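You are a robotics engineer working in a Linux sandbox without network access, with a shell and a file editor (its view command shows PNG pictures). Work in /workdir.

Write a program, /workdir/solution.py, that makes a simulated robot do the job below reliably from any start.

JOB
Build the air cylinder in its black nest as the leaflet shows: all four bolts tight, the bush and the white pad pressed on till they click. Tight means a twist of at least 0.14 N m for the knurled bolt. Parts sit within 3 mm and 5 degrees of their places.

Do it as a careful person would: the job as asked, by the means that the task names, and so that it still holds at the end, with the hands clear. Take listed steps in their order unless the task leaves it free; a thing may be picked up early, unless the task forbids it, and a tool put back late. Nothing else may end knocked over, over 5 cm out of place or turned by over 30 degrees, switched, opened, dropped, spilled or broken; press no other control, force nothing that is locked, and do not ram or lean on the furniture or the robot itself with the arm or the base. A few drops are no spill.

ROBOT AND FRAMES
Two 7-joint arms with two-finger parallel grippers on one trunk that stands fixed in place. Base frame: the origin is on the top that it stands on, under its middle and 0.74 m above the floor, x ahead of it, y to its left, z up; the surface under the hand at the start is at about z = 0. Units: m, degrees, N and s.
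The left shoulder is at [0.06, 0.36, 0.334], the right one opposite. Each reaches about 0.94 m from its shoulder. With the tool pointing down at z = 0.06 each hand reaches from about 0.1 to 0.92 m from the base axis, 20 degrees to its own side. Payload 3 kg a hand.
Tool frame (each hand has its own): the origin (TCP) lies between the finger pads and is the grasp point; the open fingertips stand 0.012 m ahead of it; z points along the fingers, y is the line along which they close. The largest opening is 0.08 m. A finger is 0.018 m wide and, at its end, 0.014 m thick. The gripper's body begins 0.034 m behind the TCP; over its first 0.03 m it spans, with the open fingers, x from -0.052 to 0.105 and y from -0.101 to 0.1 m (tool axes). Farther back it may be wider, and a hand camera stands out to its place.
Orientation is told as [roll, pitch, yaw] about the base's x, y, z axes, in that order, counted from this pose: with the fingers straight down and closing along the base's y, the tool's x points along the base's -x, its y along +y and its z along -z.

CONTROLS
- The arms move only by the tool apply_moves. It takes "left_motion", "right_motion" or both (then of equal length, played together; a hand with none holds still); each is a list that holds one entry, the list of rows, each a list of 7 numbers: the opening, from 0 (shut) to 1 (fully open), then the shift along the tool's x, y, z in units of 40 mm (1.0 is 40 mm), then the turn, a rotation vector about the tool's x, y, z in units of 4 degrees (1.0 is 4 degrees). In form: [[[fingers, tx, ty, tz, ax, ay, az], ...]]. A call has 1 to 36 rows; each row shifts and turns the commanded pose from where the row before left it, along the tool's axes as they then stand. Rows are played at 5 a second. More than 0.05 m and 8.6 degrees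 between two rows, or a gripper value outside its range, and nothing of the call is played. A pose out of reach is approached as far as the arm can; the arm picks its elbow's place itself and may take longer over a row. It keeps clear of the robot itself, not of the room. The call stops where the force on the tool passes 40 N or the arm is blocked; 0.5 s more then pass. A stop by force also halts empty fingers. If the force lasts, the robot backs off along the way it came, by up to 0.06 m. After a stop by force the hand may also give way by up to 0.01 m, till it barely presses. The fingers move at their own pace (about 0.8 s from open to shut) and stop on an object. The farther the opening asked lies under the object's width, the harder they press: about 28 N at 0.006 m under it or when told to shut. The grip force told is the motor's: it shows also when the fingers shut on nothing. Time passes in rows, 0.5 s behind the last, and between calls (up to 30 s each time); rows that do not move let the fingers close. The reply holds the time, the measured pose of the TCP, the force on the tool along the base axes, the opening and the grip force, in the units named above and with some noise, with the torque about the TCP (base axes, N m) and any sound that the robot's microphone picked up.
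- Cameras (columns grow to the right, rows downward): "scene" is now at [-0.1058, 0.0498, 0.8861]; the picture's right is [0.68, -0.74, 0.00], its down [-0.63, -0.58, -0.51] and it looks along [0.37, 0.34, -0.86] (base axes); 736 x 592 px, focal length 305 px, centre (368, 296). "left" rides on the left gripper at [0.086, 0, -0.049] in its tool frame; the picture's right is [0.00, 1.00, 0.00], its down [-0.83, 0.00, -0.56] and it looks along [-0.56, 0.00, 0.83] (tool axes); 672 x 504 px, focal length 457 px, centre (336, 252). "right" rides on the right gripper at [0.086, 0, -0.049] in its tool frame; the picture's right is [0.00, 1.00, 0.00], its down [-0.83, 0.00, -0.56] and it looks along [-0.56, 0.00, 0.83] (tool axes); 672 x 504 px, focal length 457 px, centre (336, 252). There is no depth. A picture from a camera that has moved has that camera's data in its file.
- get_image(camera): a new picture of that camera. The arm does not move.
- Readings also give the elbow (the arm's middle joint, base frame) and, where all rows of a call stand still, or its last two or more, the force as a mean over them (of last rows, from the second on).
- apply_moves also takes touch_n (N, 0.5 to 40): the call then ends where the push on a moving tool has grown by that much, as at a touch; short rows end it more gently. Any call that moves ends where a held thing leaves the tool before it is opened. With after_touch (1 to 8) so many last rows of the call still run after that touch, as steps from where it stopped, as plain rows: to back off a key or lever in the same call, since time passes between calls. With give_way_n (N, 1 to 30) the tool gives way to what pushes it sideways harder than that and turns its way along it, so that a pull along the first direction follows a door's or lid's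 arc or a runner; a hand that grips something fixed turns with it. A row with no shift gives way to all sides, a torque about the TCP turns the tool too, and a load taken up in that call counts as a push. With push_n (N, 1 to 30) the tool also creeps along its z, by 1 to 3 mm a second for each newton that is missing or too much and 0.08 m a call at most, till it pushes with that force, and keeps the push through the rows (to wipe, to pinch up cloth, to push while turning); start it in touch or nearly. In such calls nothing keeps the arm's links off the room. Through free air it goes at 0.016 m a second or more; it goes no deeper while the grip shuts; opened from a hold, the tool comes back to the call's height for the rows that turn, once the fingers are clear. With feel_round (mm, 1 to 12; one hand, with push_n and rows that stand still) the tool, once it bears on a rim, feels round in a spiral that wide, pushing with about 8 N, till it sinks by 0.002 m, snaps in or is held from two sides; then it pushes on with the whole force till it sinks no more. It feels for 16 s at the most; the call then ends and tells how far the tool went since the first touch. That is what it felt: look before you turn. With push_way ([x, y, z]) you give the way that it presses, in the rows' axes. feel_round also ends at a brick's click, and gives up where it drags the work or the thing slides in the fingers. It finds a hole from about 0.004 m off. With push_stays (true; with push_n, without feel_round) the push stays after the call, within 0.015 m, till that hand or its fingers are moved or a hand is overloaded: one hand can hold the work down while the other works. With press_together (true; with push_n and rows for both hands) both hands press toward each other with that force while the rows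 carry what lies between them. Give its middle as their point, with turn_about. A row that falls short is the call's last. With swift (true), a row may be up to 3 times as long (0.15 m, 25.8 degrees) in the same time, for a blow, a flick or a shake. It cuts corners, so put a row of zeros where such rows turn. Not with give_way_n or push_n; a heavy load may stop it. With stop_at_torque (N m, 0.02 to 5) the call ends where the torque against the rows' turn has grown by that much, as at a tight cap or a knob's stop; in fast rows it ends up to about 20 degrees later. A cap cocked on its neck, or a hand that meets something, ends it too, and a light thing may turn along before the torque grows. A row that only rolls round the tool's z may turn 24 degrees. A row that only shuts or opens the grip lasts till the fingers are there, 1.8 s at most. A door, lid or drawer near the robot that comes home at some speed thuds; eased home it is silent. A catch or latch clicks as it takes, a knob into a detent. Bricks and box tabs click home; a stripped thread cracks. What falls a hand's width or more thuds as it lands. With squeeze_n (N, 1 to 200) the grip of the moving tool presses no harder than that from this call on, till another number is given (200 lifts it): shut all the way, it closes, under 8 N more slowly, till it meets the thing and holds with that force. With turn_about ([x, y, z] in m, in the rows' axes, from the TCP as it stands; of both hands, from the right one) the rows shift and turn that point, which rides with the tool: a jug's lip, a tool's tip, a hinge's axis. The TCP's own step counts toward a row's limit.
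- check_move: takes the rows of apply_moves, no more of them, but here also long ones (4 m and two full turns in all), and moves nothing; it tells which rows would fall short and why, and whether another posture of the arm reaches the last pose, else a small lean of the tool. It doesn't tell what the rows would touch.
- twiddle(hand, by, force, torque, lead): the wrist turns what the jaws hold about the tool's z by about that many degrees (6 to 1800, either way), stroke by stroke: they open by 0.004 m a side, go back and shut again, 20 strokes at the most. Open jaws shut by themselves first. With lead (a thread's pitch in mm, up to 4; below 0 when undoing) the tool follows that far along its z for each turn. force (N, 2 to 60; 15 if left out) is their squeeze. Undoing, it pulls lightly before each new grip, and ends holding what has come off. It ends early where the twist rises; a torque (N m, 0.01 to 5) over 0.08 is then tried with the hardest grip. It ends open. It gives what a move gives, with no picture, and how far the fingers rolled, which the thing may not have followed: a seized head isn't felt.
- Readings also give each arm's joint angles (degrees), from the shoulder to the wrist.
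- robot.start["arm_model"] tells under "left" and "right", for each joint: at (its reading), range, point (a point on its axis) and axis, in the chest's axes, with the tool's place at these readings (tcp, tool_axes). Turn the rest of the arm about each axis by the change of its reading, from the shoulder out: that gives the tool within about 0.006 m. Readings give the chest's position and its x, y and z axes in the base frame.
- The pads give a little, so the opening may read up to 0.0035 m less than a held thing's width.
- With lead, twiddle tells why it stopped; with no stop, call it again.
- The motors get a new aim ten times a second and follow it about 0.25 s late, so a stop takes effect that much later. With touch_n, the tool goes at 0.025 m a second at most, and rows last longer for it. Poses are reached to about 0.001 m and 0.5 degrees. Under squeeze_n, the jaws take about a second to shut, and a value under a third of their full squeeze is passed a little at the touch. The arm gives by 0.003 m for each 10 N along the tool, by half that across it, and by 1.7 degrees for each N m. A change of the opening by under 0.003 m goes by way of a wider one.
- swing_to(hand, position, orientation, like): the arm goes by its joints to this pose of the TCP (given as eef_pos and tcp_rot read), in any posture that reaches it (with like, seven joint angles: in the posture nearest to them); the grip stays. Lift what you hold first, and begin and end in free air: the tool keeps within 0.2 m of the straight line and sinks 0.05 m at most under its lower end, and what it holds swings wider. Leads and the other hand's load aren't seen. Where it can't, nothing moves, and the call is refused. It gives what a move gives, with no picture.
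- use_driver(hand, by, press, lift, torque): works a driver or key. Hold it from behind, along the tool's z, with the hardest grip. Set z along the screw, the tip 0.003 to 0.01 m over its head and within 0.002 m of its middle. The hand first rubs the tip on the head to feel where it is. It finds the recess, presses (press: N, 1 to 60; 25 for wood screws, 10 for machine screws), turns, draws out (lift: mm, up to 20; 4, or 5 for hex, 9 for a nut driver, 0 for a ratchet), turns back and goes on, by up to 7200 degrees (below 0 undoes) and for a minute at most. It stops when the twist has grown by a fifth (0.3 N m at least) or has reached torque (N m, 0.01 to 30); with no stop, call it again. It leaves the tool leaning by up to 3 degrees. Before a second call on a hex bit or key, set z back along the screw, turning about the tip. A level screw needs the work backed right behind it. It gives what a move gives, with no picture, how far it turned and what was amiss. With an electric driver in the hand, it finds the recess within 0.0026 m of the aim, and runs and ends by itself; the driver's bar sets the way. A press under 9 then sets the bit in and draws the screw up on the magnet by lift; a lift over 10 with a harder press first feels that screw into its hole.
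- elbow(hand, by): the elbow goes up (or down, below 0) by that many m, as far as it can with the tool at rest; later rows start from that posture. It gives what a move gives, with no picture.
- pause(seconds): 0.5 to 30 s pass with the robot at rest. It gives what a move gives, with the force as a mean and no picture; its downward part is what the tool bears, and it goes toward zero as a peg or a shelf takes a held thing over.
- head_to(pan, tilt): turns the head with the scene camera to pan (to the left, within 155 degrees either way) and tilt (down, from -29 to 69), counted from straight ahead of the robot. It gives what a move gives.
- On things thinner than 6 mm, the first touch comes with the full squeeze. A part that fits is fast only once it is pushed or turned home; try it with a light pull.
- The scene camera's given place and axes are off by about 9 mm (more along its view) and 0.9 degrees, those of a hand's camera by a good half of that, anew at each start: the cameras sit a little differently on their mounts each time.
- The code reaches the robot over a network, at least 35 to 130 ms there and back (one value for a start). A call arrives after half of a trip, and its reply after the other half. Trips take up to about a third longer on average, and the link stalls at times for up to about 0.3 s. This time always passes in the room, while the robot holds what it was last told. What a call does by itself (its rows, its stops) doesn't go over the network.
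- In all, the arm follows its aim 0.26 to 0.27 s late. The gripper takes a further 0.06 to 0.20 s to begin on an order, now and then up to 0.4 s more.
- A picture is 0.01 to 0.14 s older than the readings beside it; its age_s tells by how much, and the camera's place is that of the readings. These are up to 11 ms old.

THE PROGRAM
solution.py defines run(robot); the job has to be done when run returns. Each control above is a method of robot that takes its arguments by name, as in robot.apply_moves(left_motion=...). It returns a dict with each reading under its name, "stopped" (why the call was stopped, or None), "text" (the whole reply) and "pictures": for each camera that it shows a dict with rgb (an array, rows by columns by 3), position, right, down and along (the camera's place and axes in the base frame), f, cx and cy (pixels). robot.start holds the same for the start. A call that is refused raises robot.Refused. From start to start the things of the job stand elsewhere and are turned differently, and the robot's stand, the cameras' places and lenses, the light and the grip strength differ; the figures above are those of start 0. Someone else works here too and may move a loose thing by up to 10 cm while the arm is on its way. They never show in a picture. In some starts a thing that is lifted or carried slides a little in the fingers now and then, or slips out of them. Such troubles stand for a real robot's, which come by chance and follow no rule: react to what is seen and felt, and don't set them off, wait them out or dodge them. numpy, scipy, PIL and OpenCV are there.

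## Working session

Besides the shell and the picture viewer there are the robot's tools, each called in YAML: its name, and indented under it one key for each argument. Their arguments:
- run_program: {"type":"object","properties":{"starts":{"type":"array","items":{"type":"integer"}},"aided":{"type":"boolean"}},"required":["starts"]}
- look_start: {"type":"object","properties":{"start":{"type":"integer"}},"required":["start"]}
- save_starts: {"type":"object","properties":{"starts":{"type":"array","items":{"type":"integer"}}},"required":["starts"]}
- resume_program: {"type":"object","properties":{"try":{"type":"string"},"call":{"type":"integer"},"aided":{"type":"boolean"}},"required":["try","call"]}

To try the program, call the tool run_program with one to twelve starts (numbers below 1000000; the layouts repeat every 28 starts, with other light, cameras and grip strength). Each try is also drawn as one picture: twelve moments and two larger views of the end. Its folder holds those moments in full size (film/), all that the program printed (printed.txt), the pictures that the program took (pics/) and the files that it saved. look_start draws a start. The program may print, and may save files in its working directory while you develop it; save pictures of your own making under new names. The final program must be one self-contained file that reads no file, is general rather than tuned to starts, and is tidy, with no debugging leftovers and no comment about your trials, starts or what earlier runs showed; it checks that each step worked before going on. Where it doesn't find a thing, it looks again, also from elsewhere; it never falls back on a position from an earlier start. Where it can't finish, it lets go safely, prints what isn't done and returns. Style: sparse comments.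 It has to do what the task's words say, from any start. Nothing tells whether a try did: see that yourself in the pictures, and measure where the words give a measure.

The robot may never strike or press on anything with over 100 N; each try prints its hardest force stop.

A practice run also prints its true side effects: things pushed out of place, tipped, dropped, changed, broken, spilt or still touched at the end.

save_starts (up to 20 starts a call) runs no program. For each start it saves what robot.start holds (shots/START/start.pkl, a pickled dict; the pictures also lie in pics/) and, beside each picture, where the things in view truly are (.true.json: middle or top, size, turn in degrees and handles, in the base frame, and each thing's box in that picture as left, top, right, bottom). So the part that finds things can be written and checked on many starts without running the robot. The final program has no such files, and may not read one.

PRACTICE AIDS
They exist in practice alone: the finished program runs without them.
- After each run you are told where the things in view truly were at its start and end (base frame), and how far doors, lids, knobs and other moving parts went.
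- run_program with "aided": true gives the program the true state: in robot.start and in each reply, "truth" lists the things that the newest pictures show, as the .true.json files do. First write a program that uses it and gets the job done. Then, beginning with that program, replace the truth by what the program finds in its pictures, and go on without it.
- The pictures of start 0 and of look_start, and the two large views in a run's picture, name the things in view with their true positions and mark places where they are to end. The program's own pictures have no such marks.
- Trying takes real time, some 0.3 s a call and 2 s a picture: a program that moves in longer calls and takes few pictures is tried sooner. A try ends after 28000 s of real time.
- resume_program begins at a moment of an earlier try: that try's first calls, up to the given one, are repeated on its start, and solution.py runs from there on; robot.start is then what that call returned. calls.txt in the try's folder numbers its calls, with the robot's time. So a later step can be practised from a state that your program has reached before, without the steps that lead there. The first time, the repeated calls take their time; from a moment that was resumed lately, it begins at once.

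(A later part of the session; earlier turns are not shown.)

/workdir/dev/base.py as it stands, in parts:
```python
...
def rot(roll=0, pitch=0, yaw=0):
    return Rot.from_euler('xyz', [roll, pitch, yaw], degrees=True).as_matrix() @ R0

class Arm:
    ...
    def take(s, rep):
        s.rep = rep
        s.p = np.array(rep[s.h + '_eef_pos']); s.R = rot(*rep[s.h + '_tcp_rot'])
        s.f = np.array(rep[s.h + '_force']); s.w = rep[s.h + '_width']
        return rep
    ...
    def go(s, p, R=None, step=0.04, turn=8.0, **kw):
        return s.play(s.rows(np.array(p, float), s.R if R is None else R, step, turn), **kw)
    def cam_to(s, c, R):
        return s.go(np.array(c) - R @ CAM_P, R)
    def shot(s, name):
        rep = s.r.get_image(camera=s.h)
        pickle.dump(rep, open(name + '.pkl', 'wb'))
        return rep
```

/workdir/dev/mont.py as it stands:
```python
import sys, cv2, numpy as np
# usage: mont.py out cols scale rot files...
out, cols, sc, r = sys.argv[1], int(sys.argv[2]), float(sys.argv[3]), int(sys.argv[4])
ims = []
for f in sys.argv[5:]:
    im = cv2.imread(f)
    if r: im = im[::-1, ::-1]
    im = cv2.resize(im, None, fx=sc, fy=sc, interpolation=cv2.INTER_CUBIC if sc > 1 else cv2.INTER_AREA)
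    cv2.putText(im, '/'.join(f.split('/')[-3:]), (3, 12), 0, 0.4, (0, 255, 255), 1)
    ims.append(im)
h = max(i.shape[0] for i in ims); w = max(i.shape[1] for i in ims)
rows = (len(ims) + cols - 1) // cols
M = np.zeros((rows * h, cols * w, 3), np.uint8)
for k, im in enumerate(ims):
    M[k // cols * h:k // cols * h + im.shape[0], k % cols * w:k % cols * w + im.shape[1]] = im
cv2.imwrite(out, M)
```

```bash
cd /workdir; ls runs; cut -c1-700 runs/005_start0/printed.txt
```

```text
002_start1
004_start0
005_start0
005_start28
view 0 0 [0.263 0.52  0.268] [-0.7 -0.3  1.6] [0.  0.4 1.6] [0.  0.4 1.6] [0.0, 0.0, 0.0] [-32.1, -54.1, -7.0, 172.2, -6.4, 61.9, -33.1]
view 0 34 [0.422 0.52  0.331] [-0.   0.2 -1.4] [-0.3  0.4 -1.4] [-0.3  0.4 -1.4] [-0.2, 33.9, -0.1] [-26.3, -5.7, 7.6, 123.7, -9.6, 94.3, -17.0]
view 0 34 [0.422 0.52  0.231] [-1.6  0.   2.3] [-1.6  0.   2.8] [-1.6  0.   2.7] [0.2, 34.0, 0.1] [-25.9, 0.9, 7.1, 131.0, -10.7, 80.8, -13.8]
view 40 10 [0.325 0.474 0.285] [ 2.4  0.4 -0.8] [ 2.8  0.9 -0.8] [ 2.8  0.9 -0.8] [0.0, 10.0, 40.0] [-31.1, -38.6, 6.3, 159.8, 6.7, 68.6, 10.5]
view 80 10 [0.367 0.449 0.285] [ 0.5 -1.6  0.1] [ 0.4 -1.6  0.2] [ 0.4 -1.6  0.2] [0.3, 10.1, 80.0] [-35.0, -36.4, 14.5, 158.1, 18.7, 64.6, 47.2]
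view 80 40 [0.392 0.591 0.305] [-0.2 -0.2 -0.2] [-0.2 -0.1 -0.2] [-0.2 -0.1 -0.2] [-0.4, 40.1, 79.9] [-41.9, -2.7, -3.7, 125.8, 21.4, 91.5, 28.2]
view 120 34 [0.359 0.556 0.311] [-0.  -0.9 -0.6] [-0.  -0.9 -0.6] [-0.  -0.9 -0.6] [0.1, 33.9, 120.1] [-47.6, -26.4, -0.8, 150.0, 33.5, 71.6, 56.6]
view 40 50 [0.476 0.601 0.308] [-1.8  2.3  0.2] [-1.9  2.3  0.1] [-1.8  2.3  0.1] [-0.1, 49.9, 39.7] [-36.5, 22.5, 4.1, 92.3, 4.8, 114.7, 7.7]
view 0 55 [0.53  0.52  0.296] [-55.4  62.2   7.9] [-55.3  62.1   7.9] [-55.3  62.1   7.9] [0.8, 51.3, 29.9] [-33.7, 22.3, 6.2, 93.7, -0.8, 115.4, 2.7]
view -40 40 [0.435 0.474 0.305] [0.2 0.6 0.4] [0.2 0.8 0.5] [0.2 0.8 0.5] [0.0, 39.9, -40.0] [-22.2, -8.2, 17.9, 132.1, -24.6, 86.3, -36.7]
view -80 40 [0.392 0.449 0.305] [-0.5 -0.9 -1.8] [-0.3 -0.8 -1.8] [-0.3 -0.8 -1.8] [-0.2, 40.2, -80.0] [-14.7, -30.9, 17.6, 155.7, -33.7, 66.2, -62.7]
view -80 10 [0.367 0.591 0.285] [-0.1  0.5  2. ] [0.3 0.6 1.9] [0.3 0.6 1.9] [0.0, 9.8, -80.2] [-17.7, -28.5, -16.2, 154.1, -21.5, 51.6, -99.3]
view -40 5 [0.307 0.581 0.278] [-0.4 -0.2 -1.7] [-0.4 -0.3 -1.7] [-0.4 -0.3 -1.7] [0.1, 5.0, -39.8] [-26.6, -35.9, -13.3, 160.4, -15.2, 56.7, -68.7]
view -120 30 [0.369 0.502 0.314] [ 0.9 -0.3  0.2] [ 0.7 -0.7 -0.1] [ 0.7 -0.7 -0.1] [-0.2, 30.0, -120.3] [-10.9, -49.9, -8.4, 170.1, -40.0, 43.2, -112.0]
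view -60 20 [0.365 0.546 0.313] [-0.2  0.8  1.2] [-0.3  0.9  1.3] [-0.3  0.9  1.3] [0.0, 19.8, -59.9] [-22.2, -31.6, -0.5, 152.7, -22.3, 63.4, -71.6]
view 0 20 [0.35  0.52  0.313] [ 1.2 -0.3 -0.5] [ 1.3 -0.1 -0.4] [ 1.3 -0.1 -0.4] [0.2, 20.0, 0.2] [-29.6, -25.7, 5.0, 145.5, -6.5, 78.2, -22.9]
view 0 34 [0.372 0.47  0.131] [-1.5 -0.9  1.1] [-2.3  0.1  2. ] [-2.3  0.1  2. ] [-0.2, 33.9, -0.1] [-25.8, 3.7, 10.4, 146.2, -10.1, 63.5, -8.1]
view 0 0 [0.297 0.47  0.134] [ 1.3 -0.5 -1.1] [ 1.2 -0.5 -1.1] [ 1.3 -0.5 -1.1] [0.1, -0.2, -0.2] [-79.7, -70.3, 82.6, 173.8, 80.6, 71.1, -73.4]
view 60 0 [0.314 0.442 0.134] [ 0.6 -0.  -2.1] [ 0.5  0.1 -2.1] [ 0.6  0.1 -2.1] [0.3, 0.0, 59.9] [-75.0, -74.3, 84.5, 172.5, 82.1, 75.1, -7.2]
view 30 0 [0.332 0.584 0.154] [-1.   1.4 -1.3] [-0.9  1.  -1.4] [-0.9  1.  -1.4] [-0.2, -0.3, 30.2] [-113.0, -67.0, 83.9, 157.9, 75.9, 71.1, -59.7]
view 60 34 [0.201 0.607 0.121] [ 0.6 -2.3  2.6] [ 0.7 -2.4  2.6] [ 0.7 -2.4  2.6] [0.4, 34.2, 60.2] [-145.4, -64.3, 93.2, 148.7, 52.5, 89.6, -45.3]
view 0 0 [0.153 0.6   0.126] [-0.2  2.2 -0.8] [-0.3  2.2 -0.8] [-0.4  2.3 -0.8] [-0.1, 0.0, -0.1] [-125.4, -89.1, 90.1, 173.7, 90.0, 89.2, -119.2]
view 0 -15 [0.377 0.4   0.115] [-222.   201.4   10.4] [-222.   201.3   10.4] [-222.   201.3   10.4] [-0.1, 0.0, 0.0] [-124.9, -89.1, 90.1, 173.7, 90.0, 89.2, -118.7]
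108.7 0.04 0.0
109.8 0.0201 0.1
111.1 0.0 22.1
servo [-0.5  0.3  0.1] [0.1, -0.2, 0.0] [ 0.  -0.3  0. ]
servo [-0.1  0.5 -0.7] [-0.2, 0.1, 0.0] [ 1.   0.9 -0.2]
servo [-0.2  0.6  0.3] [-0.2, 0.1, 0.0] [-1.  -0.2  0.2]
servo [-0.2 -0.2  0.2] [0.1, -0.3, 0.0] [0.2 0.  0.5]
servo [-0.2 -0.1 -0.7] [0.1, 0.3, 0.0] [-0.3  0.2 -0.5]
servo [0.  0.  0.8] [0.2, 0.1, -0.1] [-0.2 -0.8 -1.1]
zero [0.  0.  0.6] [0.1, 0.1, -0.1] [ 0.1 -0.5  0.4]
zero [0.  0.  0.6] [0.1, 0.1, -0.1] [-0.6  0.3 -0.6]
zero [0.  0.  0.6] [0.1, 0.1, -0.1] [ 1.  -0.1 -0.8]
zero [0.  0.  0.6] [0.1, 0.1, -0.1] [ 0.2 -0.3 -0.1]
[0.192, 0.305, 0.014] 0 left hand would fall short: row 3, 4, 5, 6, 7, 8, 9 (row 3: the arm would meet the robot's body; short by 0.019 m and 0.0 degrees; no clear posture reaches the last pose from here)
[0.192, 0.305, 0.014] 90 left hand would fall short: row 4, 5, 6, 7, 8, 9, 10, 11, 12 (row 4: the arm would meet the robot's body; short by 0.019 m and 5.0 degrees; no clear posture reaches the last pose from here)
[0.192, 0.305, 0.014] -90 left hand would fall short: row 4, 5, 6, 7, 8, 9, 10, 11, 12 (row 4: the arm would meet the robot's body; short by 0.019 m and 5.0 degrees; no clear posture reaches the last pose from here)
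[0.199, 0.399, 0.06] 0 left hand would fall short: row 4, 5, 6, 7 (row 4: joint 2, 4 at its end (1 is at the shoulder); short by 0.04 m and 0.0 degrees; no clear posture reaches the last pose from here)
[0.199, 0.399, 0.06] 90 left hand would fall short: row 6, 7, 8, 9, 10, 11, 12 (row 6: joint 2, 4 at its end (1 is at the shoulder); short by 0.022 m and 7.0 degrees; no clear posture reaches the last pose from here)
[0.199, 0.399, 0.06] -90 left hand would fall short: row 6, 7, 8, 9, 10, 11, 12 (row 6: joint 2, 4 at its end (1 is at the shoulder); short by 0.022 m and 7.0 degrees; no clear posture reaches the last pose from here)
[0.186, 0.517, 0.02] 0 left hand would fall short: row 4, 5, 6, 7, 8 (row 4: joint 2, 4 at its end (1 is at the shoulder); short by 0.008 m and 0.0 degrees; another posture of the arm reaches the last pose)
[0.186, 0.517, 0.02] 90 left hand would fall short: row 6, 7, 8, 9, 10 (row 6: joint 2, 4 at its end (1 is at the shoulder); short by 0.008 m and 2.0 degrees; another posture of the arm reaches the last pose)
[0.186, 0.517, 0.02] -90 left hand would fall short: row 6, 7, 8, 9, 10, 11, 12 (row 6: joint 2, 4 at its end (1 is at the shoulder); short by 0.008 m and 2.0 degrees; another posture of the arm reaches the last pose)
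[0.085, 0.228, 0.02] 0 left hand would fall short: row 3, 4, 5, 6, 7, 8, 9, 10, 11 (row 3: the arm would meet the robot's body; short by 0.038 m and 0.0 degrees; no clear posture reaches the last pose from here)
[0.085, 0.228, 0.02] 90 left hand would fall short: row 3, 4, 5, 6, 7, 8, 9, 10, 11, 12 (row 3: the arm would meet the robot's body; short by 0.025 m and 5.0 degrees; no clear posture reaches the last pose from here; it does with the tool turned by [21.0, 21.0, 0.0] degrees about the base axes)
[0.085, 0.228, 0.02] -90 left hand would fall short: row 3, 4, 5, 6, 7, 8, 9, 10, 11, 12 (row 3: the arm would meet the robot's body; short by 0.028 m and 6.0 degrees; no clear posture reaches the last pose from here)
[0.269, 0.267, 0.02] 0 left hand would fall short: row 5, 6, 7, 8 (row 5: the arm would meet the robot's body; short by 0.041 m and 0.0 degrees; another posture of the arm reaches the last pose)
[0.269, 0.267, 0.02] 90 left hand would fall short: row 7, 8, 9, 10, 11, 12 (row 7: the arm would meet the robot's body; short by 0.025 m and 7.0 degrees; another posture of the arm reaches the last pose)
[0.269, 0.267, 0.02] -90 left hand would fall short: row 7, 8, 9 (row 7: the arm would meet the robot's body; short by 0.025 m and 7.0 degrees; another posture of the arm reaches the last pose)
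dict_keys(['stopped', 'text', 'left hand would fall short', 'truth', 'pictures']) 122.34434843063354
```

```bash
cd /workdir; cut -c1-200 runs/005_start28/printed.txt | sed -n '9p;17,24p'; ls runs/005_start0/film; ls runs/005_start0/pics/*left.png | tr '\n' ' '; P=runs/005_start0/pics; python3 dev/mont.py /tmp/a.png 3 0.9 1 $(ls $P/*left.png | tail -10 | head -6)
```

```text
view 0 55 [0.53  0.52  0.296] [-41.7  60.3  10.1] [-41.6  60.2   9.8] [-41.6  60.3   9.8] [0.5, 51.1, 30.3] [-34.3, 24.3, 7.6, 90.5, -0.1, 116.4, 4.2]
view 0 34 [0.372 0.47  0.131] [-0.6  0.3 -1.6] [-0.9  0.6 -1.3] [-0.9  0.6 -1.3] [0.0, 33.8, 0.0] [-43.5, 4.8, 27.8, 145.9, -11.9, 63.3, -6.5]
view 0 0 [0.297 0.47  0.134] [0.2 0.9 1.3] [0.5 0.5 1.5] [0.5 0.5 1.5] [-0.1, 0.4, -0.1] [-79.3, -66.2, 80.3, 173.7, 77.3, 67.6, -72.5]
view 60 0 [0.314 0.442 0.134] [ 0.6 -0.1  0.1] [ 0.6 -0.1  0.1] [ 0.6 -0.1  0.1] [0.0, -0.3, 60.1] [-74.0, -71.5, 83.0, 172.9, 80.8, 72.3, -6.5]
view 30 0 [0.332 0.584 0.154] [-0.  -1.1 -0.8] [-0.  -1.2 -0.8] [-0.  -1.2 -0.8] [0.0, 0.1, 30.0] [-112.0, -63.3, 83.4, 158.1, 73.4, 67.8, -58.3]
view 60 34 [0.201 0.607 0.121] [ 2.  -0.1  0.2] [ 2.  -0.2  0.1] [ 2.  -0.2  0.1] [-0.3, 33.9, 59.7] [-146.1, -60.5, 93.7, 148.8, 51.1, 86.8, -44.1]
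view 0 0 [0.153 0.6   0.126] [-0.2  1.6  0.2] [-0.2  1.6  0.2] [-0.2  1.6  0.2] [-0.3, 0.3, 0.3] [-125.3, -90.4, 90.2, 173.7, 89.9, 90.5, -118.7]
view 0 -15 [0.377 0.4   0.115] [-224.1  201.6   11.2] [-224.1  201.6   11.2] [-224.1  201.6   11.2] [-0.3, 0.3, 0.3] [-125.3, -90.4, 90.2, 173.7, 89.9, 90.5, -118.7]
102.5 0.04 0.0
00_0s.png
01_11s.png
02_22s.png
03_36s.png
04_47s.png
05_59s.png
06_64s.png
07_76s.png
08_88s.png
09_100s.png
10_111s.png
11_121s.png
runs/005_start0/pics/000_left.png runs/005_start0/pics/007_left.png runs/005_start0/pics/012_left.png runs/005_start0/pics/016_left.png runs/005_start0/pics/021_left.png runs/005_start0/pics/026_left.png runs/005_start0/pics/031_left.png runs/005_start0/pics/035_left.png runs/005_start0/pics/040_left.png runs/005_start0/pics/045_left.png runs/005_start0/pics/050_left.png runs/005_start0/pics/054_left.png runs/005_start0/pics/059_left.png runs/005_start0/pics/064_left.png runs/005_start0/pics/069_left.png runs/005_start0/pics/081_left.png runs/005_start0/pics/086_left.png runs/005_start0/pics/091_left.png runs/005_start0/pics/095_left.png runs/005_start0/pics/100_left.png runs/005_start0/pics/105_left.png runs/005_start0/pics/109_left.png runs/005_start0/pics/113_left.png runs/005_start0/pics/115_left.png runs/005_start0/pics/118_left.png 
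```

View /workdir/runs/005_start28/film.png

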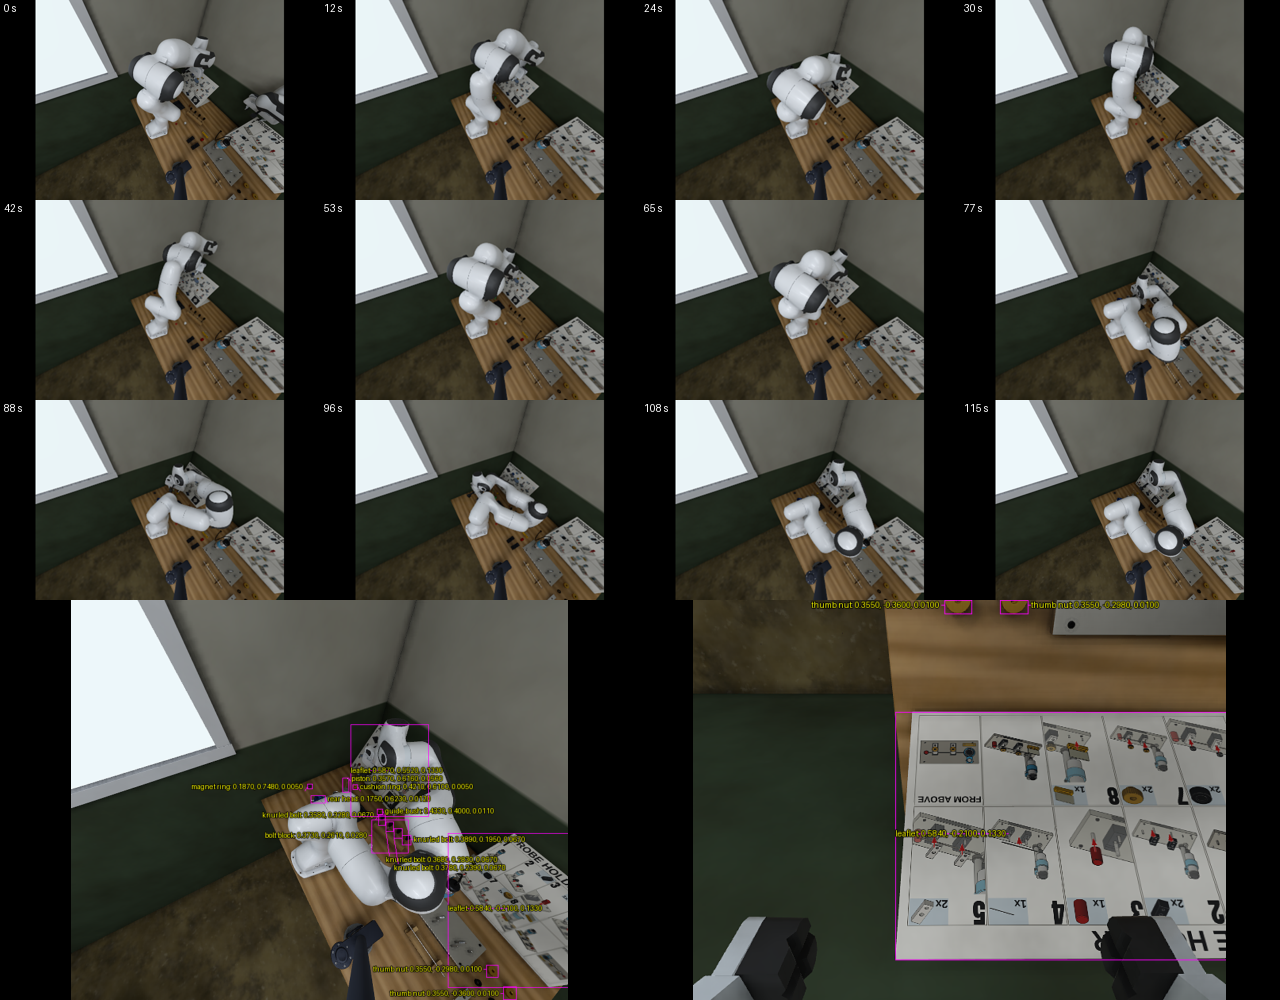

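View /tmp/a.png

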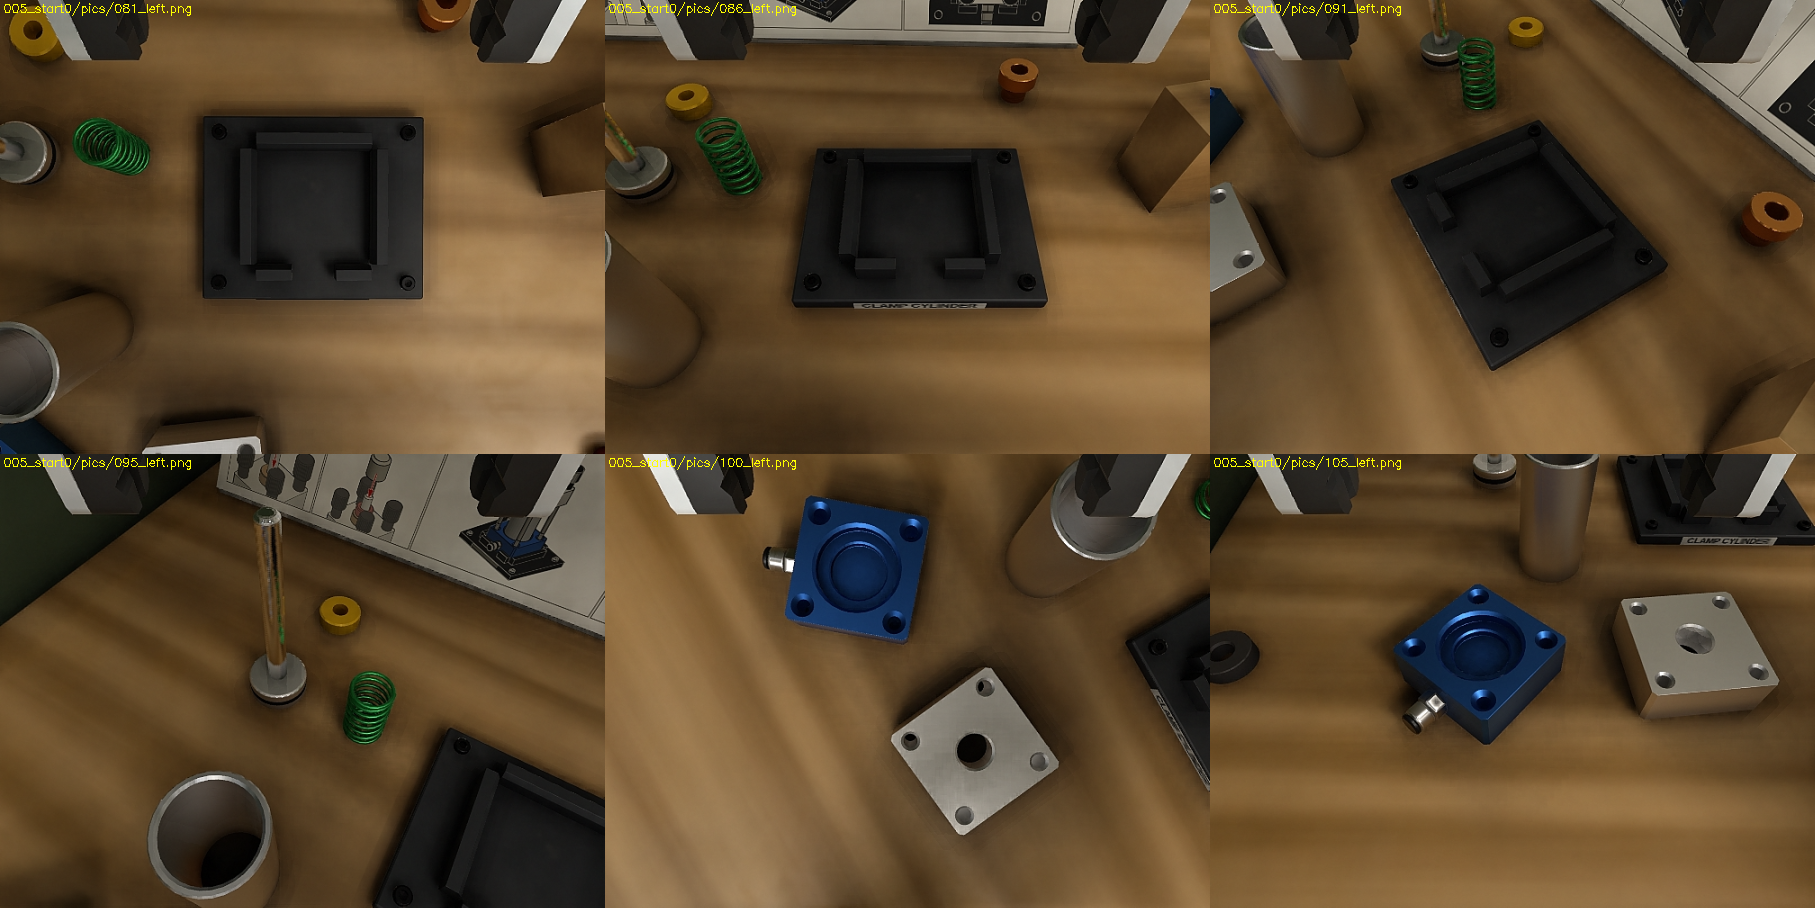

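```bash
cd /workdir; cat > dev/cal0.py <<'EOF'
import sys, glob, pickle, time, numpy as np, cv2
from scipy.spatial.transform import Rotation as Rot
from scipy.optimize import least_squares
np.set_printoptions(suppress=True, precision=4, linewidth=150)
def calib(pics, free):
    sift = cv2.SIFT_create(1500, enable_precise_upscale=True)
    F = [sift.detectAndCompute(cv2.cvtColor(p['rgb'], cv2.COLOR_RGB2GRAY), None) for p in pics]
    Rs = np.array([Rot.from_matrix(np.array([p['right'], p['down'], p['along']]).T).as_matrix() for p in pics]); Cs = np.array([p['position'] for p in pics])
    bf = cv2.BFMatcher(); M = []
    for i in range(len(pics)):
        for j in range(i):
            for a, b in bf.knnMatch(F[i][1], F[j][1], k=2):
                if a.distance < 0.75 * b.distance:
                    u, v = F[i][0][a.queryIdx].pt, F[j][0][a.trainIdx].pt
                    if u[1] < 430 and v[1] < 430: M.append((i, j, *u, *v))
    M = np.array(M)
    def res(x, M):
        full = np.zeros(12); full[free] = x; x = full
        dR = Rot.from_rotvec(x[3:6] / 57.3).as_matrix()
        def ray(i, uv):
            n = (uv - [335.5 + x[7], 251.5 + x[8]]) / (457.4 + x[6]); r2 = (n ** 2).sum(1, keepdims=True)
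            n = n * (1 + x[9] * r2 + x[10] * r2 ** 2)
            d = np.einsum('nij,nj->ni', Rs[i] @ dR, np.c_[n, np.ones(len(n))])
            return Cs[i] + Rs[i] @ (x[:3] / 1000), d
        c1, d1 = ray(M[:, 0].astype(int), M[:, 2:4]); c2, d2 = ray(M[:, 1].astype(int), M[:, 4:6])
        n = np.cross(d1, d2); nn = np.linalg.norm(n, axis=1)
        return ((c2 - c1) * n).sum(1) / nn * 1000
    x = np.zeros(len(free))
    for sc in (3, 1, .3):
        M = M[np.abs(res(x, M)) < sc * 6]
        s = least_squares(res, x, loss='cauchy', f_scale=sc, args=(M,)); x = s.x
    print(len(M), 'med', np.median(np.abs(res(x, M))).round(3), x)
    return x
if __name__ == '__main__':
  for d in sys.argv[1:]:
    pics = [pickle.load(open(f, 'rb'))['pictures']['left'] for f in sorted(glob.glob(d + '/a*.pkl'))]
    for free in (range(6), range(7), [0,1,2,3,4,5,6,9], range(10), range(11)):
        calib(pics[:14], list(free))
    calib(pics[0:14:2], list(range(6))); calib(pics[1:14:2], list(range(6)))
    calib(pics[0:14:2], [0,1,2,3,4,5,6,9]); calib(pics[1:14:2], [0,1,2,3,4,5,6,9])
EOF
python3 dev/cal0.py runs/005_start0 runs/005_start28
```

```text
4613 med 0.24 [ 2.2003 -5.7097 -1.3732  0.4609 -0.2438  0.0296]
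4614 med 0.24 [ 2.201  -5.7061 -1.3645  0.4617 -0.2439  0.029  -0.0965]
4612 med 0.24 [ 2.1928 -5.7126 -1.4532  0.4606 -0.2427  0.0282 -0.058  -0.0005]
4617 med 0.24 [ 2.1591 -5.774  -1.0633  0.4773 -0.2446  0.0266 -0.259  -0.0606 -0.2185  0.0016]
4619 med 0.242 [ 2.1593 -5.7633 -1.1965  0.4725 -0.2453  0.0202 -0.7132 -0.0649 -0.1647 -0.0064  0.0111]
762 med 0.241 [ 2.1092 -5.7219  2.1106  0.4602 -0.2369  0.1676]
1252 med 0.258 [ 2.0623 -5.9848 -4.9174  0.4228 -0.2195  0.1668]
763 med 0.229 [ 2.3132 -5.9909 -1.45    0.4096 -0.2655  0.2191  1.0243 -0.0233]
1254 med 0.249 [ 1.9912 -6.0283 -4.7871  0.406  -0.21    0.1718  3.9186  0.0015]
7887 med 0.234 [ 4.7784  2.0089  0.4296  0.8505  0.1872 -0.2078]
7890 med 0.235 [ 4.8659  1.9494 -0.4687  0.8369  0.1726 -0.1934  2.7367]
7891 med 0.236 [ 4.8895  1.9362 -1.0043  0.8339  0.1687 -0.1945  2.9343 -0.0025]
7891 med 0.234 [ 4.9278  1.9203 -0.2175  0.8385  0.1871 -0.194   2.7861  0.217  -0.0444  0.0013]
7890 med 0.232 [ 4.9555  1.9651 -0.829   0.8335  0.1815 -0.2005  2.4397  0.2114  0.0454 -0.0137  0.0181]
1191 med 0.24 [ 4.458   1.725   0.1564  0.8165  0.2275 -0.1622]
2260 med 0.219 [ 5.0289  1.9726 -1.061   0.8321  0.1571 -0.112 ]
1197 med 0.236 [ 4.651   1.4014 -6.1846  0.7523  0.1943 -0.1491  5.8807 -0.0324]
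2258 med 0.214 [ 4.9741  1.9899 -1.3757  0.8313  0.1616 -0.145   3.3295  0.0031]
```

```bash
cd /workdir; python3 dev/mont.py /tmp/a.png 6 0.47 1 $(for s in $(seq 0 27); do echo shots/$s/pics/000_left.png; done)
```

```text
(no output)
```

View /tmp/a.png

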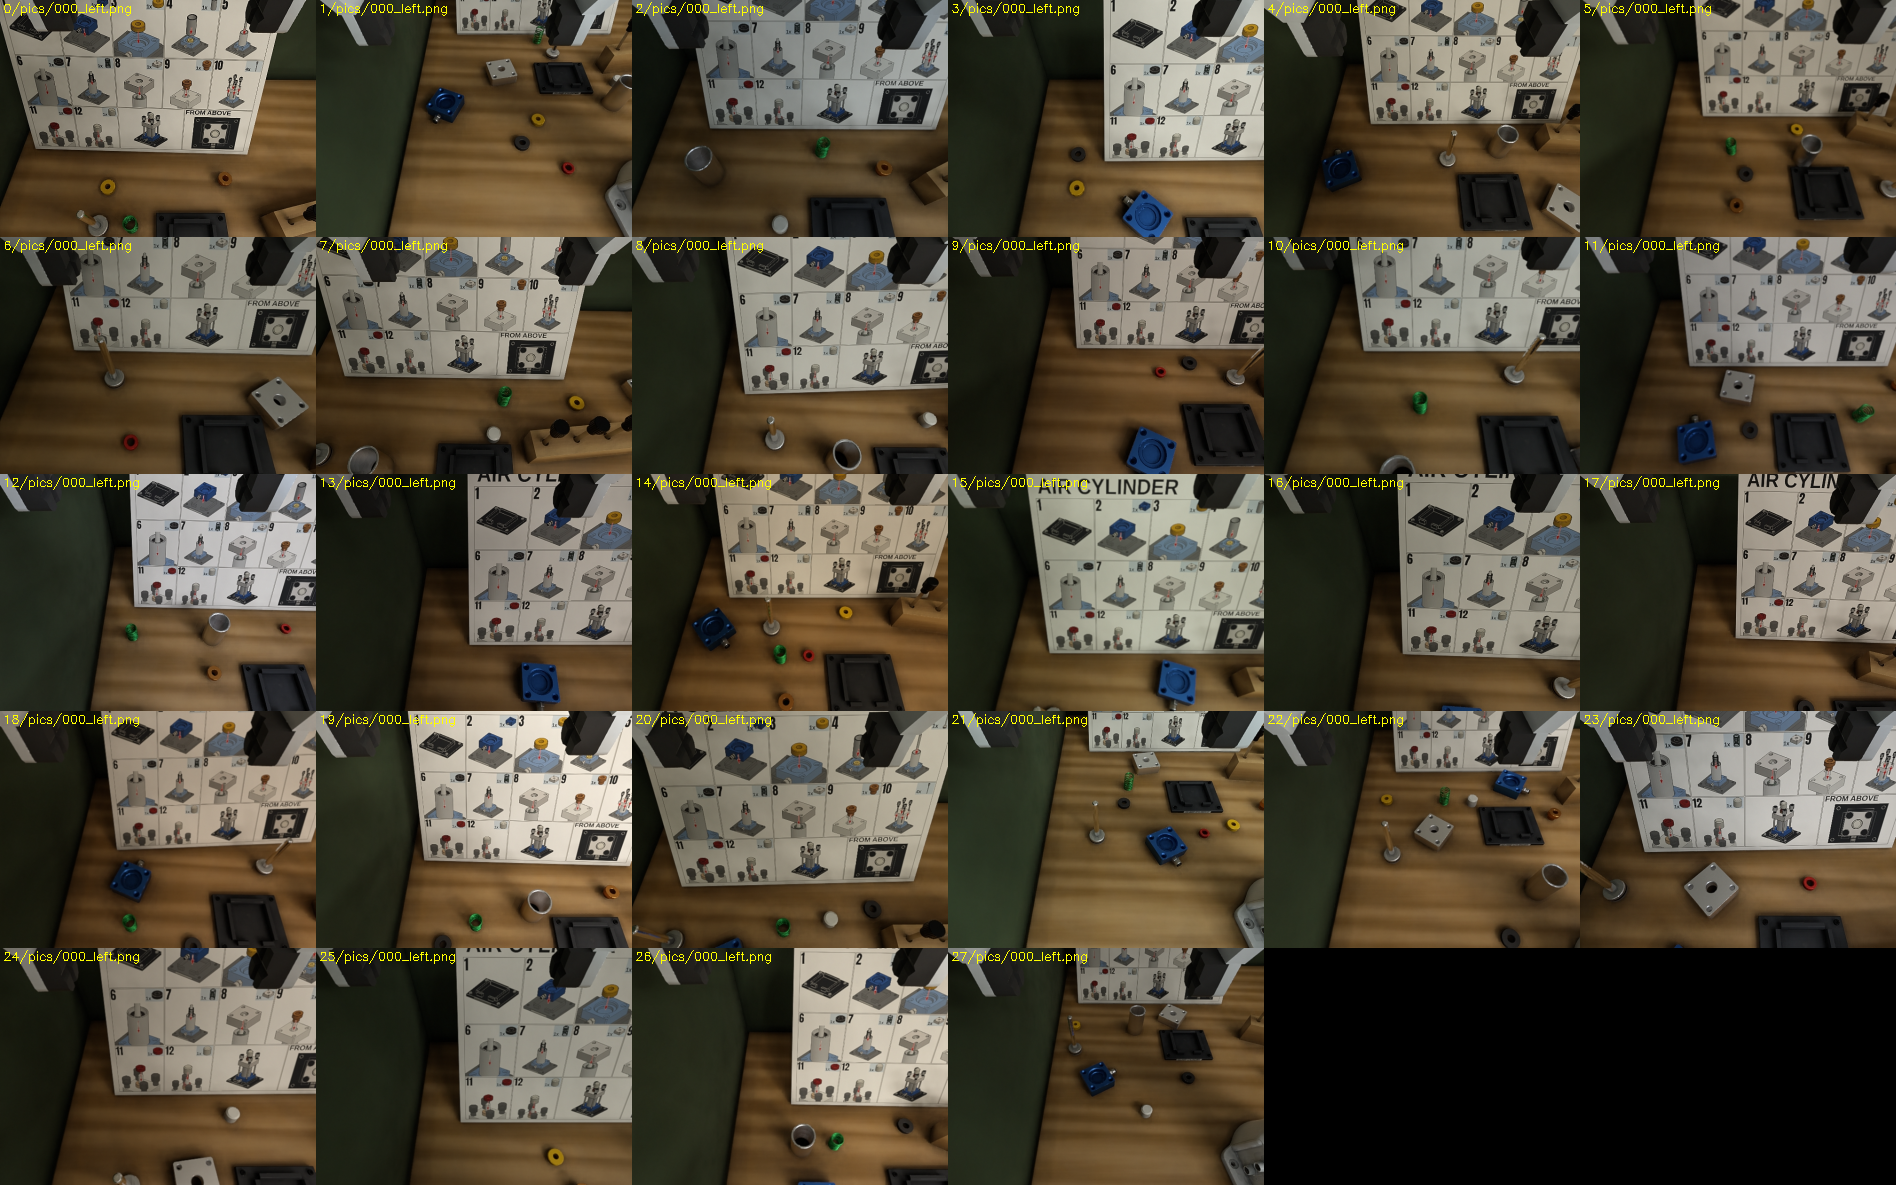

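```bash
cd /workdir; cat > dev/kin.py <<'EOF'
SHOULDER = {'left': np.array([0.06, 0.36, 0.334]), 'right': np.array([0.06, -0.36, 0.334])}
SIGN = {'left': np.array([-1, 1, -1, 1, -1, 1, -1]), 'right': np.ones(7)}
RANGE = np.array([[-164, 164], [-99, 99], [-164, 164], [6, 174], [-164, 164], [-33, 179], [-209, 119]], float)
UPPER, FORE, HAND = np.array([0.0825, 0, 0.316]), np.array([-0.0825, 0, 0.384]), np.array([-0.088, 0, 0.207])

def rz(a):
    a = np.radians(a); c, s, o = np.cos(a), np.sin(a), np.zeros_like(a)
    return np.stack([c, -s, o, s, c, o, o, o, o + 1], -1).reshape(np.shape(a) + (3, 3))

def ry(a):
    a = np.radians(a); c, s, o = np.cos(a), np.sin(a), np.zeros_like(a)
    return np.stack([c, o, s, o, o + 1, o, -s, o, c], -1).reshape(np.shape(a) + (3, 3))

def fk(hand, q):
    t = np.moveaxis(np.asarray(q, float) * SIGN[hand], -1, 0)
    R3 = rz(t[0]) @ ry(t[1]) @ rz(t[2]); E = SHOULDER[hand] + R3 @ UPPER
    R4 = R3 @ ry(t[3]); W = E + R4 @ FORE
    R6 = R4 @ rz(t[4]) @ ry(t[5])
    return W + R6 @ HAND, R6 @ rz(t[6]), E, W

def ik(hand, p, R, step=2.0):
    q7 = np.arange(RANGE[6, 0], RANGE[6, 1] + .1, step); t7 = np.tile(q7 * SIGN[hand][6], 2)
    branch = np.repeat([1, -1], len(q7))
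    R6 = R @ rz(-t7)
    v = p - R6 @ HAND - SHOULDER[hand]; d2 = (v ** 2).sum(1)
    a, b = np.linalg.norm(UPPER), np.linalg.norm(FORE)
    with np.errstate(invalid='ignore'):
        t4 = np.degrees(np.arccos((d2 - a * a - b * b) / (2 * a * b)) + np.arctan2(UPPER[0], UPPER[2]) - np.arctan2(FORE[0], FORE[2]))
        v4 = ry(-t4) @ UPPER + FORE
        v6 = np.einsum('nji,nj->ni', R6, v)
        t6 = np.degrees(-np.arctan2(v6[:, 0], v6[:, 2]) + branch * np.arccos(v4[:, 2] / np.hypot(v6[:, 0], v6[:, 2])))
    t6 = (t6 + 90) % 360 - 90
    v5 = np.einsum('nij,nj->ni', ry(t6), v6)
    t5 = (np.degrees(np.arctan2(v4[:, 1], v4[:, 0]) - np.arctan2(v5[:, 1], v5[:, 0])) + 180) % 360 - 180
    R3 = R6 @ ry(-t6) @ rz(-t5) @ ry(-t4)
    out = []
    for s in (1, -1):
        t1 = np.degrees(np.arctan2(s * R3[:, 1, 2], s * R3[:, 0, 2]))
        t2 = s * np.degrees(np.arccos(np.clip(R3[:, 2, 2], -1, 1)))
        t3 = np.degrees(np.arctan2(s * R3[:, 2, 1], -s * R3[:, 2, 0]))
        out.append(np.stack([t1, t2, t3, t4, t5, t6, t7], 1) * SIGN[hand])
    q = np.concatenate(out)
    return q[((q >= RANGE[:, 0]) & (q <= RANGE[:, 1])).all(1)]
EOF
cat dev/base.py dev/kin.py > /tmp/t.py; cat >> /tmp/t.py <<'EOF'
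import glob
np.set_printoptions(suppress=True, precision=2, linewidth=150)
for q,p,o in [([-79.7, -70.3, 82.6, 173.8, 80.6, 71.1, -73.4],[.2983,.4695,.1329],[0.1,-.2,-.2]),([-145.4, -64.3, 93.2, 148.7, 52.5, 89.6, -45.3],[.2017,.6046,.1236],[0.4, 34.2, 60.2]),([-10.9, -49.9, -8.4, 170.1, -40.0, 43.2, -112.0],[.3697,.5013,.3139],[-0.2, 30.0, -120.3])]:
    P,R,E,W=fk('left',q); print((P-p)*1000, np.degrees(Rot.from_matrix(R@rot(*o).T).as_rotvec()))
    Q=ik('left',P,R,.2); print(len(Q), Q[np.abs(Q-q).sum(1).argmin()], np.abs(fk('left',Q)[0]-P).max())
for s in range(6):
    st=pickle.load(open(f'shots/{s}/start.pkl','rb'))
    for h in ('left','right'):
        P,R,E,W=fk(h,st['arm_model'][h]['at']); print(s,h,(P-st[h+'_eef_pos'])*1000,(E-st[h+'_elbow'])*1000, np.degrees(Rot.from_matrix(R@rot().T).as_rotvec()))
print('best margin by r,z  (std family | flipped)')
for z in (0.015,0.05,0.1,0.135,0.17,0.25):
    row=[]
    for r in (0.14,.17,.2,.23,.25,.26,.27,.28,.3):
        Q=np.concatenate([ik('left',np.array([0.06+r,0.36,z]),rot(0,0,y),1) for y in (0,180)])
        m=np.minimum(Q-RANGE[:,0],RANGE[:,1]-Q)[:,[1,3,4,5]].min(1)
        row.append('%5s'%('-' if not len(Q) else '%.0f(%.0f,%.0f)'%(m.max(),Q[m.argmax(),1],Q[m.argmax(),4])))
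    print(z,*row)
EOF
python3 /tmp/t.py
cat > dev/e3.py <<'EOF'
def run(robot):
    log = open('log.txt', 'w')
    L = Arm(robot, 'left'); Rr = Arm(robot, 'right')
    def chk(a):
        print(a.h, a.p, a.rep['stopped'], a.rep[a.h + '_joint angles'], [l for l in a.rep['text'].split('\n') if 'reach' in l], file=log)
    Rr.go([Rr.p[0], Rr.p[1], 0.45]); chk(Rr)
    Rr.go([0.40, -0.40, 0.45]); chk(Rr)
    L.go([L.p[0], L.p[1], 0.42]); chk(L)
    k = 0
    for c, o in [((0.26, 0.66, 0.48), (0, 34, 0)), ((0.30, 0.46, 0.48), (0, 34, 0)), ((0.30, 0.24, 0.48), (0, 34, 0)), ((0.28, 0.04, 0.48), (0, 34, 0)),
                 ((0.33, 0.16, 0.44), (0, 5, 60)), ((0.36, 0.32, 0.40), (0, 30, 90)), ((0.42, 0.36, 0.42), (0, 48, 0)), ((0.36, 0.40, 0.40), (0, 30, -90)), ((0.33, 0.58, 0.40), (0, 0, -80))]:
        L.cam_to(c, rot(*o)); chk(L); L.take(robot.pause(seconds=0.5)); r = L.shot(f'a{k:02d}'); pickle.dump(L.rep, open(f'r{k:02d}.pkl', 'wb')); k += 1
    log.close()
EOF
cat dev/base.py dev/e3.py > solution.py
```

```text
[-0.2  -0.05  0.09] [-0.03  0.04  0.05]
482 [-79.7 -70.3  82.6 173.8  80.6  71.1 -73.4] 3.885780586188048e-16
[0.31 0.04 0.31] [ 0.03 -0.03  0.05]
1177 [-145.41  -64.09   93.21  148.72   52.39   89.45  -45.2 ] 3.3306690738754696e-15
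[ 0.54 -0.46  0.07] [-0.   -0.04 -0.04]
853 [ -10.9  -49.9   -8.4  170.1  -40.    43.2 -112. ] 4.440892098500626e-16
0 left [ 0.22 -0.17 -0.11] [-1.51 -2.36  0.07] [ 0.01 -0.01  0.02]
0 right [-0.06 -0.14 -0.05] [ 1.29 -0.25  1.03] [-0.    0.    0.03]
1 left [ 0.4   0.01 -0.  ] [-0.43 -0.94 -0.24] [-0.01 -0.   -0.  ]
1 right [ 0.29 -0.29  0.06] [ 0.32 -1.1   1.28] [ 0.   -0.01  0.02]
2 left [ 0.22 -0.24  0.16] [ 1.03  0.81 -4.44] [-0.    0.    0.03]
2 right [ 0.08 -0.06  0.02] [-0.82 -1.79 -0.07] [ 0.01 -0.    0.03]
3 left [ 0.21 -0.    0.2 ] [3.29 1.12 0.87] [-0.01 -0.    0.03]
3 right [-0.05 -0.21  0.1 ] [3.89 2.03 2.25] [0.01 0.   0.02]
4 left [ 0.03  0.01 -0.07] [-0.11 -0.02  1.5 ] [-0.   -0.    0.01]
4 right [-0.   -0.08 -0.12] [-0.85 -1.77 -1.95] [-0.  0. -0.]
5 left [ 0.09 -0.18  0.22] [0.06 1.51 1.82] [-0.01  0.01  0.03]
5 right [ 0.   -0.17 -0.17] [ 0.35 -1.76  2.24] [-0.    0.01  0.02]
best margin by r,z  (std family | flipped)
0.015 6(17,158) 10(18,154) 14(19,150) 19(21,145) 22(23,142) 23(23,141) 23(24,-132) 22(25,142) 19(27,-145)
0.05 4(7,160) 8(10,-155) 13(12,151) 17(15,146) 19(17,-144) 18(18,-145) 17(19,-147) 16(20,148) 14(22,149)
0.1 2(8,-162) 7(7,157) 11(9,153) 12(11,152) 11(12,153) 10(13,154) 9(13,-155) 9(14,-155) 8(58,84)
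0.135 2(18,-162) 6(15,157) 7(12,-157) 6(10,158) 5(10,-159) 4(10,-159) 4(10,-160) 4(84,86) 8(86,87)
0.17     - 0(20,-164) 0(15,-164)     -     - 1(97,81) 3(92,80) 5(88,79) 8(89,-80)
0.25     -     -     - 2(97,58) 5(94,61) 6(92,61) 8(91,62) 9(89,63) 12(86,-64)
```

run_program:
  starts: [1,6]
  aided: true

```text
start 1: the program ran to its end; ended at 37 s after 30 calls; force stops 0; side effects: none; picture: runs/006_start1/film.png
truly, at the start (base frame, m): rear head middle [0.236, 0.728, 0.012], turned -114.0 degrees; cushion ring middle [0.21, 0.54, 0.005], turned -4.0 degrees; cylinder barrel middle [0.253, 0.377, 0.035], turned 100.0 degrees; piston middle [0.409, 0.472, 0.056], turned 145.0 degrees; magnet ring middle [0.158, 0.578, 0.005], turned -30.0 degrees; return spring middle [0.467, 0.5, 0.02], turned 68.0 degrees; front head middle [0.339, 0.606, 0.011], turned -167.0 degrees; wiper ring middle [0.11, 0.504, 0.005], turned 156.0 degrees; guide bush middle [0.48, 0.188, 0.011], turned -4.0 degrees; clamp pad middle [0.312, 0.35, 0.011], turned 23.0 degrees; knurled bolt middle [0.366, 0.352, 0.067], turned 99.0 degrees; knurled bolt middle [0.373, 0.306, 0.067], turned 99.0 degrees; knurled bolt middle [0.381, 0.262, 0.067], turned 99.0 degrees; knurled bolt middle [0.389, 0.217, 0.067], turned 99.0 degrees; spark guard middle [0.36, 0.093, 0.029], turned -86.0 degrees; leaflet middle [0.584, -0.21, 0.133], turned -90.0 degrees
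truly, at the end (base frame, m): rear head middle [0.236, 0.728, 0.012], turned -114.0 degrees; cushion ring middle [0.21, 0.54, 0.005], turned -4.0 degrees; cylinder barrel middle [0.253, 0.377, 0.035], turned 100.0 degrees; piston middle [0.409, 0.472, 0.056], turned 145.0 degrees; return spring middle [0.467, 0.5, 0.02], turned 68.0 degrees; front head middle [0.339, 0.606, 0.011], turned -167.0 degrees; wiper ring middle [0.11, 0.504, 0.005], turned 156.0 degrees; guide bush middle [0.48, 0.188, 0.011], turned -4.0 degrees; clamp pad middle [0.312, 0.35, 0.011], turned 23.0 degrees; knurled bolt middle [0.366, 0.352, 0.067], turned 99.0 degrees; knurled bolt middle [0.373, 0.306, 0.067], turned 99.0 degrees; knurled bolt middle [0.381, 0.262, 0.067], turned 99.0 degrees; knurled bolt middle [0.389, 0.217, 0.067], turned 99.0 degrees; leaflet middle [0.594, 0.505, 0.133], turned -90.0 degrees; bolt block middle [0.377, 0.284, 0.028], turned -81.0 degrees; thumb nut middle [0.355, -0.36, 0.01], turned 90.0 degrees

start 6: the program ran to its end; ended at 38 s after 30 calls; force stops 1, the hardest at 40 N; side effects: none; picture: runs/006_start6/film.png
truly, at the start (base frame, m): rear head middle [0.235, 0.539, 0.012], turned -152.0 degrees; cylinder barrel middle [0.199, 0.399, 0.035], turned -150.0 degrees; piston middle [0.436, 0.529, 0.056], turned -96.0 degrees; magnet ring middle [0.28, 0.644, 0.005], turned 125.0 degrees; return spring middle [0.254, 0.453, 0.02], turned 73.0 degrees; front head middle [0.395, 0.281, 0.011], turned 120.0 degrees; wiper ring middle [0.339, 0.495, 0.005], turned -155.0 degrees; guide bush middle [0.156, 0.255, 0.011], turned 120.0 degrees; clamp pad middle [0.255, 0.293, 0.011], turned -124.0 degrees; knurled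 bolt middle [0.311, 0.237, 0.067], turned 52.0 degrees; knurled bolt middle [0.283, 0.201, 0.067], turned 52.0 degrees; knurled bolt middle [0.255, 0.165, 0.067], turned 52.0 degrees; knurled bolt middle [0.228, 0.129, 0.067], turned 52.0 degrees; leaflet middle [0.588, 0.397, 0.133], turned -91.0 degrees; spark guard middle [0.36, -0.007, 0.029], turned -86.0 degrees; bolt block middle [0.269, 0.183, 0.028], turned -128.0 degrees
truly, at the end (base frame, m): rear head middle [0.235, 0.539, 0.012], turned -152.0 degrees; cushion ring middle [0.21, 0.462, 0.005], turned 82.0 degrees; cylinder barrel middle [0.199, 0.399, 0.035], turned -150.0 degrees; piston middle [0.436, 0.529, 0.056], turned -96.0 degrees; return spring middle [0.254, 0.453, 0.02], turned 73.0 degrees; front head middle [0.395, 0.281, 0.011], turned 120.0 degrees; wiper ring middle [0.339, 0.495, 0.005], turned -155.0 degrees; guide bush middle [0.156, 0.255, 0.011], turned 120.0 degrees; clamp pad middle [0.255, 0.293, 0.011], turned -124.0 degrees; knurled bolt middle [0.311, 0.237, 0.067], turned 52.0 degrees; knurled bolt middle [0.283, 0.201, 0.067], turned 52.0 degrees; knurled bolt middle [0.255, 0.165, 0.067], turned 52.0 degrees; knurled bolt middle [0.228, 0.129, 0.067], turned 52.0 degrees; leaflet middle [0.588, 0.397, 0.133], turned -91.0 degrees; leaflet middle [0.584, -0.31, 0.133], turned -90.0 degrees; thumb nut middle [0.355, -0.398, 0.01], turned 90.0 degrees
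```

```bash
cd /workdir; cat runs/006*/log.txt; python3 dev/mont.py /tmp/a.png 3 0.9 1 $(ls runs/006_start6/pics/*left.png | tail -9)
```

```text
right [0.5539 0.0672 0.4508] None [37.2, 17.9, 4.6, 77.2, -1.4, 84.9, 41.6] []
right [ 0.4    -0.4006  0.4488] None [17.5, -42.0, -17.8, 137.6, -11.8, 83.1, 5.5] []
left [0.0641 0.6669 0.4194] None [-93.4, -46.9, 3.1, 146.6, 2.3, 80.2, -91.6] []
left [0.3067 0.6606 0.391 ] None [-96.0, -23.2, 50.0, 125.5, -8.7, 92.1, -50.2] []
left [0.3419 0.4588 0.3936] None [-77.9, -43.6, 51.3, 132.4, 10.2, 105.6, -43.5] []
left [0.3419 0.2411 0.3884] None [-63.3, -57.0, 57.9, 128.6, 30.8, 121.6, -26.2] []
left [0.3239 0.0406 0.3939] None [-59.5, -61.6, 66.1, 113.3, 53.5, 132.0, -1.7] []
left [0.3701 0.2299 0.3835] None [-49.2, -68.0, 47.0, 143.1, 45.9, 98.4, 36.9] []
left [0.359  0.3688 0.314 ] None [-66.0, -52.5, 39.7, 155.5, 50.9, 96.0, 38.4] []
left [0.4414 0.3593 0.3234] None [-61.0, 7.1, 62.9, 116.1, -3.1, 108.5, 4.7] []
left [0.3604 0.351  0.3157] None [-20.7, -50.0, 36.9, 160.4, -2.6, 65.9, -84.9] []
left [0.3436 0.4959 0.3501] None [-29.2, -44.4, 3.2, 155.3, 2.4, 69.0, -107.6] []
right [0.604  0.1061 0.4503] None [39.2, 36.1, 2.6, 48.7, -1.5, 95.0, 41.2] []
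right [ 0.4034 -0.3969  0.4503] None [19.0, -41.5, -18.4, 136.9, -12.2, 83.3, 6.5] []
left [0.3578 0.4592 0.4229] None [10.0, -49.2, -20.7, 144.8, -15.6, 82.6, -1.9] []
left [0.3185 0.5994 0.3969] stopped in row 6 (left hand): the force on the tool passed its limit at 40 N (the readings are from after the stop); the commanded pose is now the measured one [7.0, -29.5, -34.7, 130.5, -24.7, 98.9, -19.5] []
left [0.3449 0.4562 0.3944] None [12.1, -25.8, -21.3, 131.8, -12.7, 106.6, -4.4] []
left [0.3396 0.2413 0.3909] None [22.5, -23.8, -5.5, 132.7, 8.2, 103.5, 18.0] []
left [0.3251 0.045  0.3901] None [30.8, -10.2, 7.9, 120.6, 21.8, 96.7, 35.2] []
left [0.3699 0.2291 0.3848] None [12.7, -40.1, 6.2, 147.2, 9.2, 74.2, 74.9] []
left [0.3601 0.3636 0.3117] None [0.9, -42.3, -17.1, 160.5, 19.3, 68.0, 70.4] []
left [0.4411 0.3631 0.3255] None [20.2, 3.4, -20.9, 116.0, 0.4, 108.7, -1.4] []
left [0.361  0.3523 0.3149] None [34.2, -41.2, -14.4, 158.0, -37.6, 79.0, -53.1] []
left [0.3429 0.4975 0.3489] None [22.8, -58.7, -39.8, 153.2, -33.5, 80.1, -74.4] []
```

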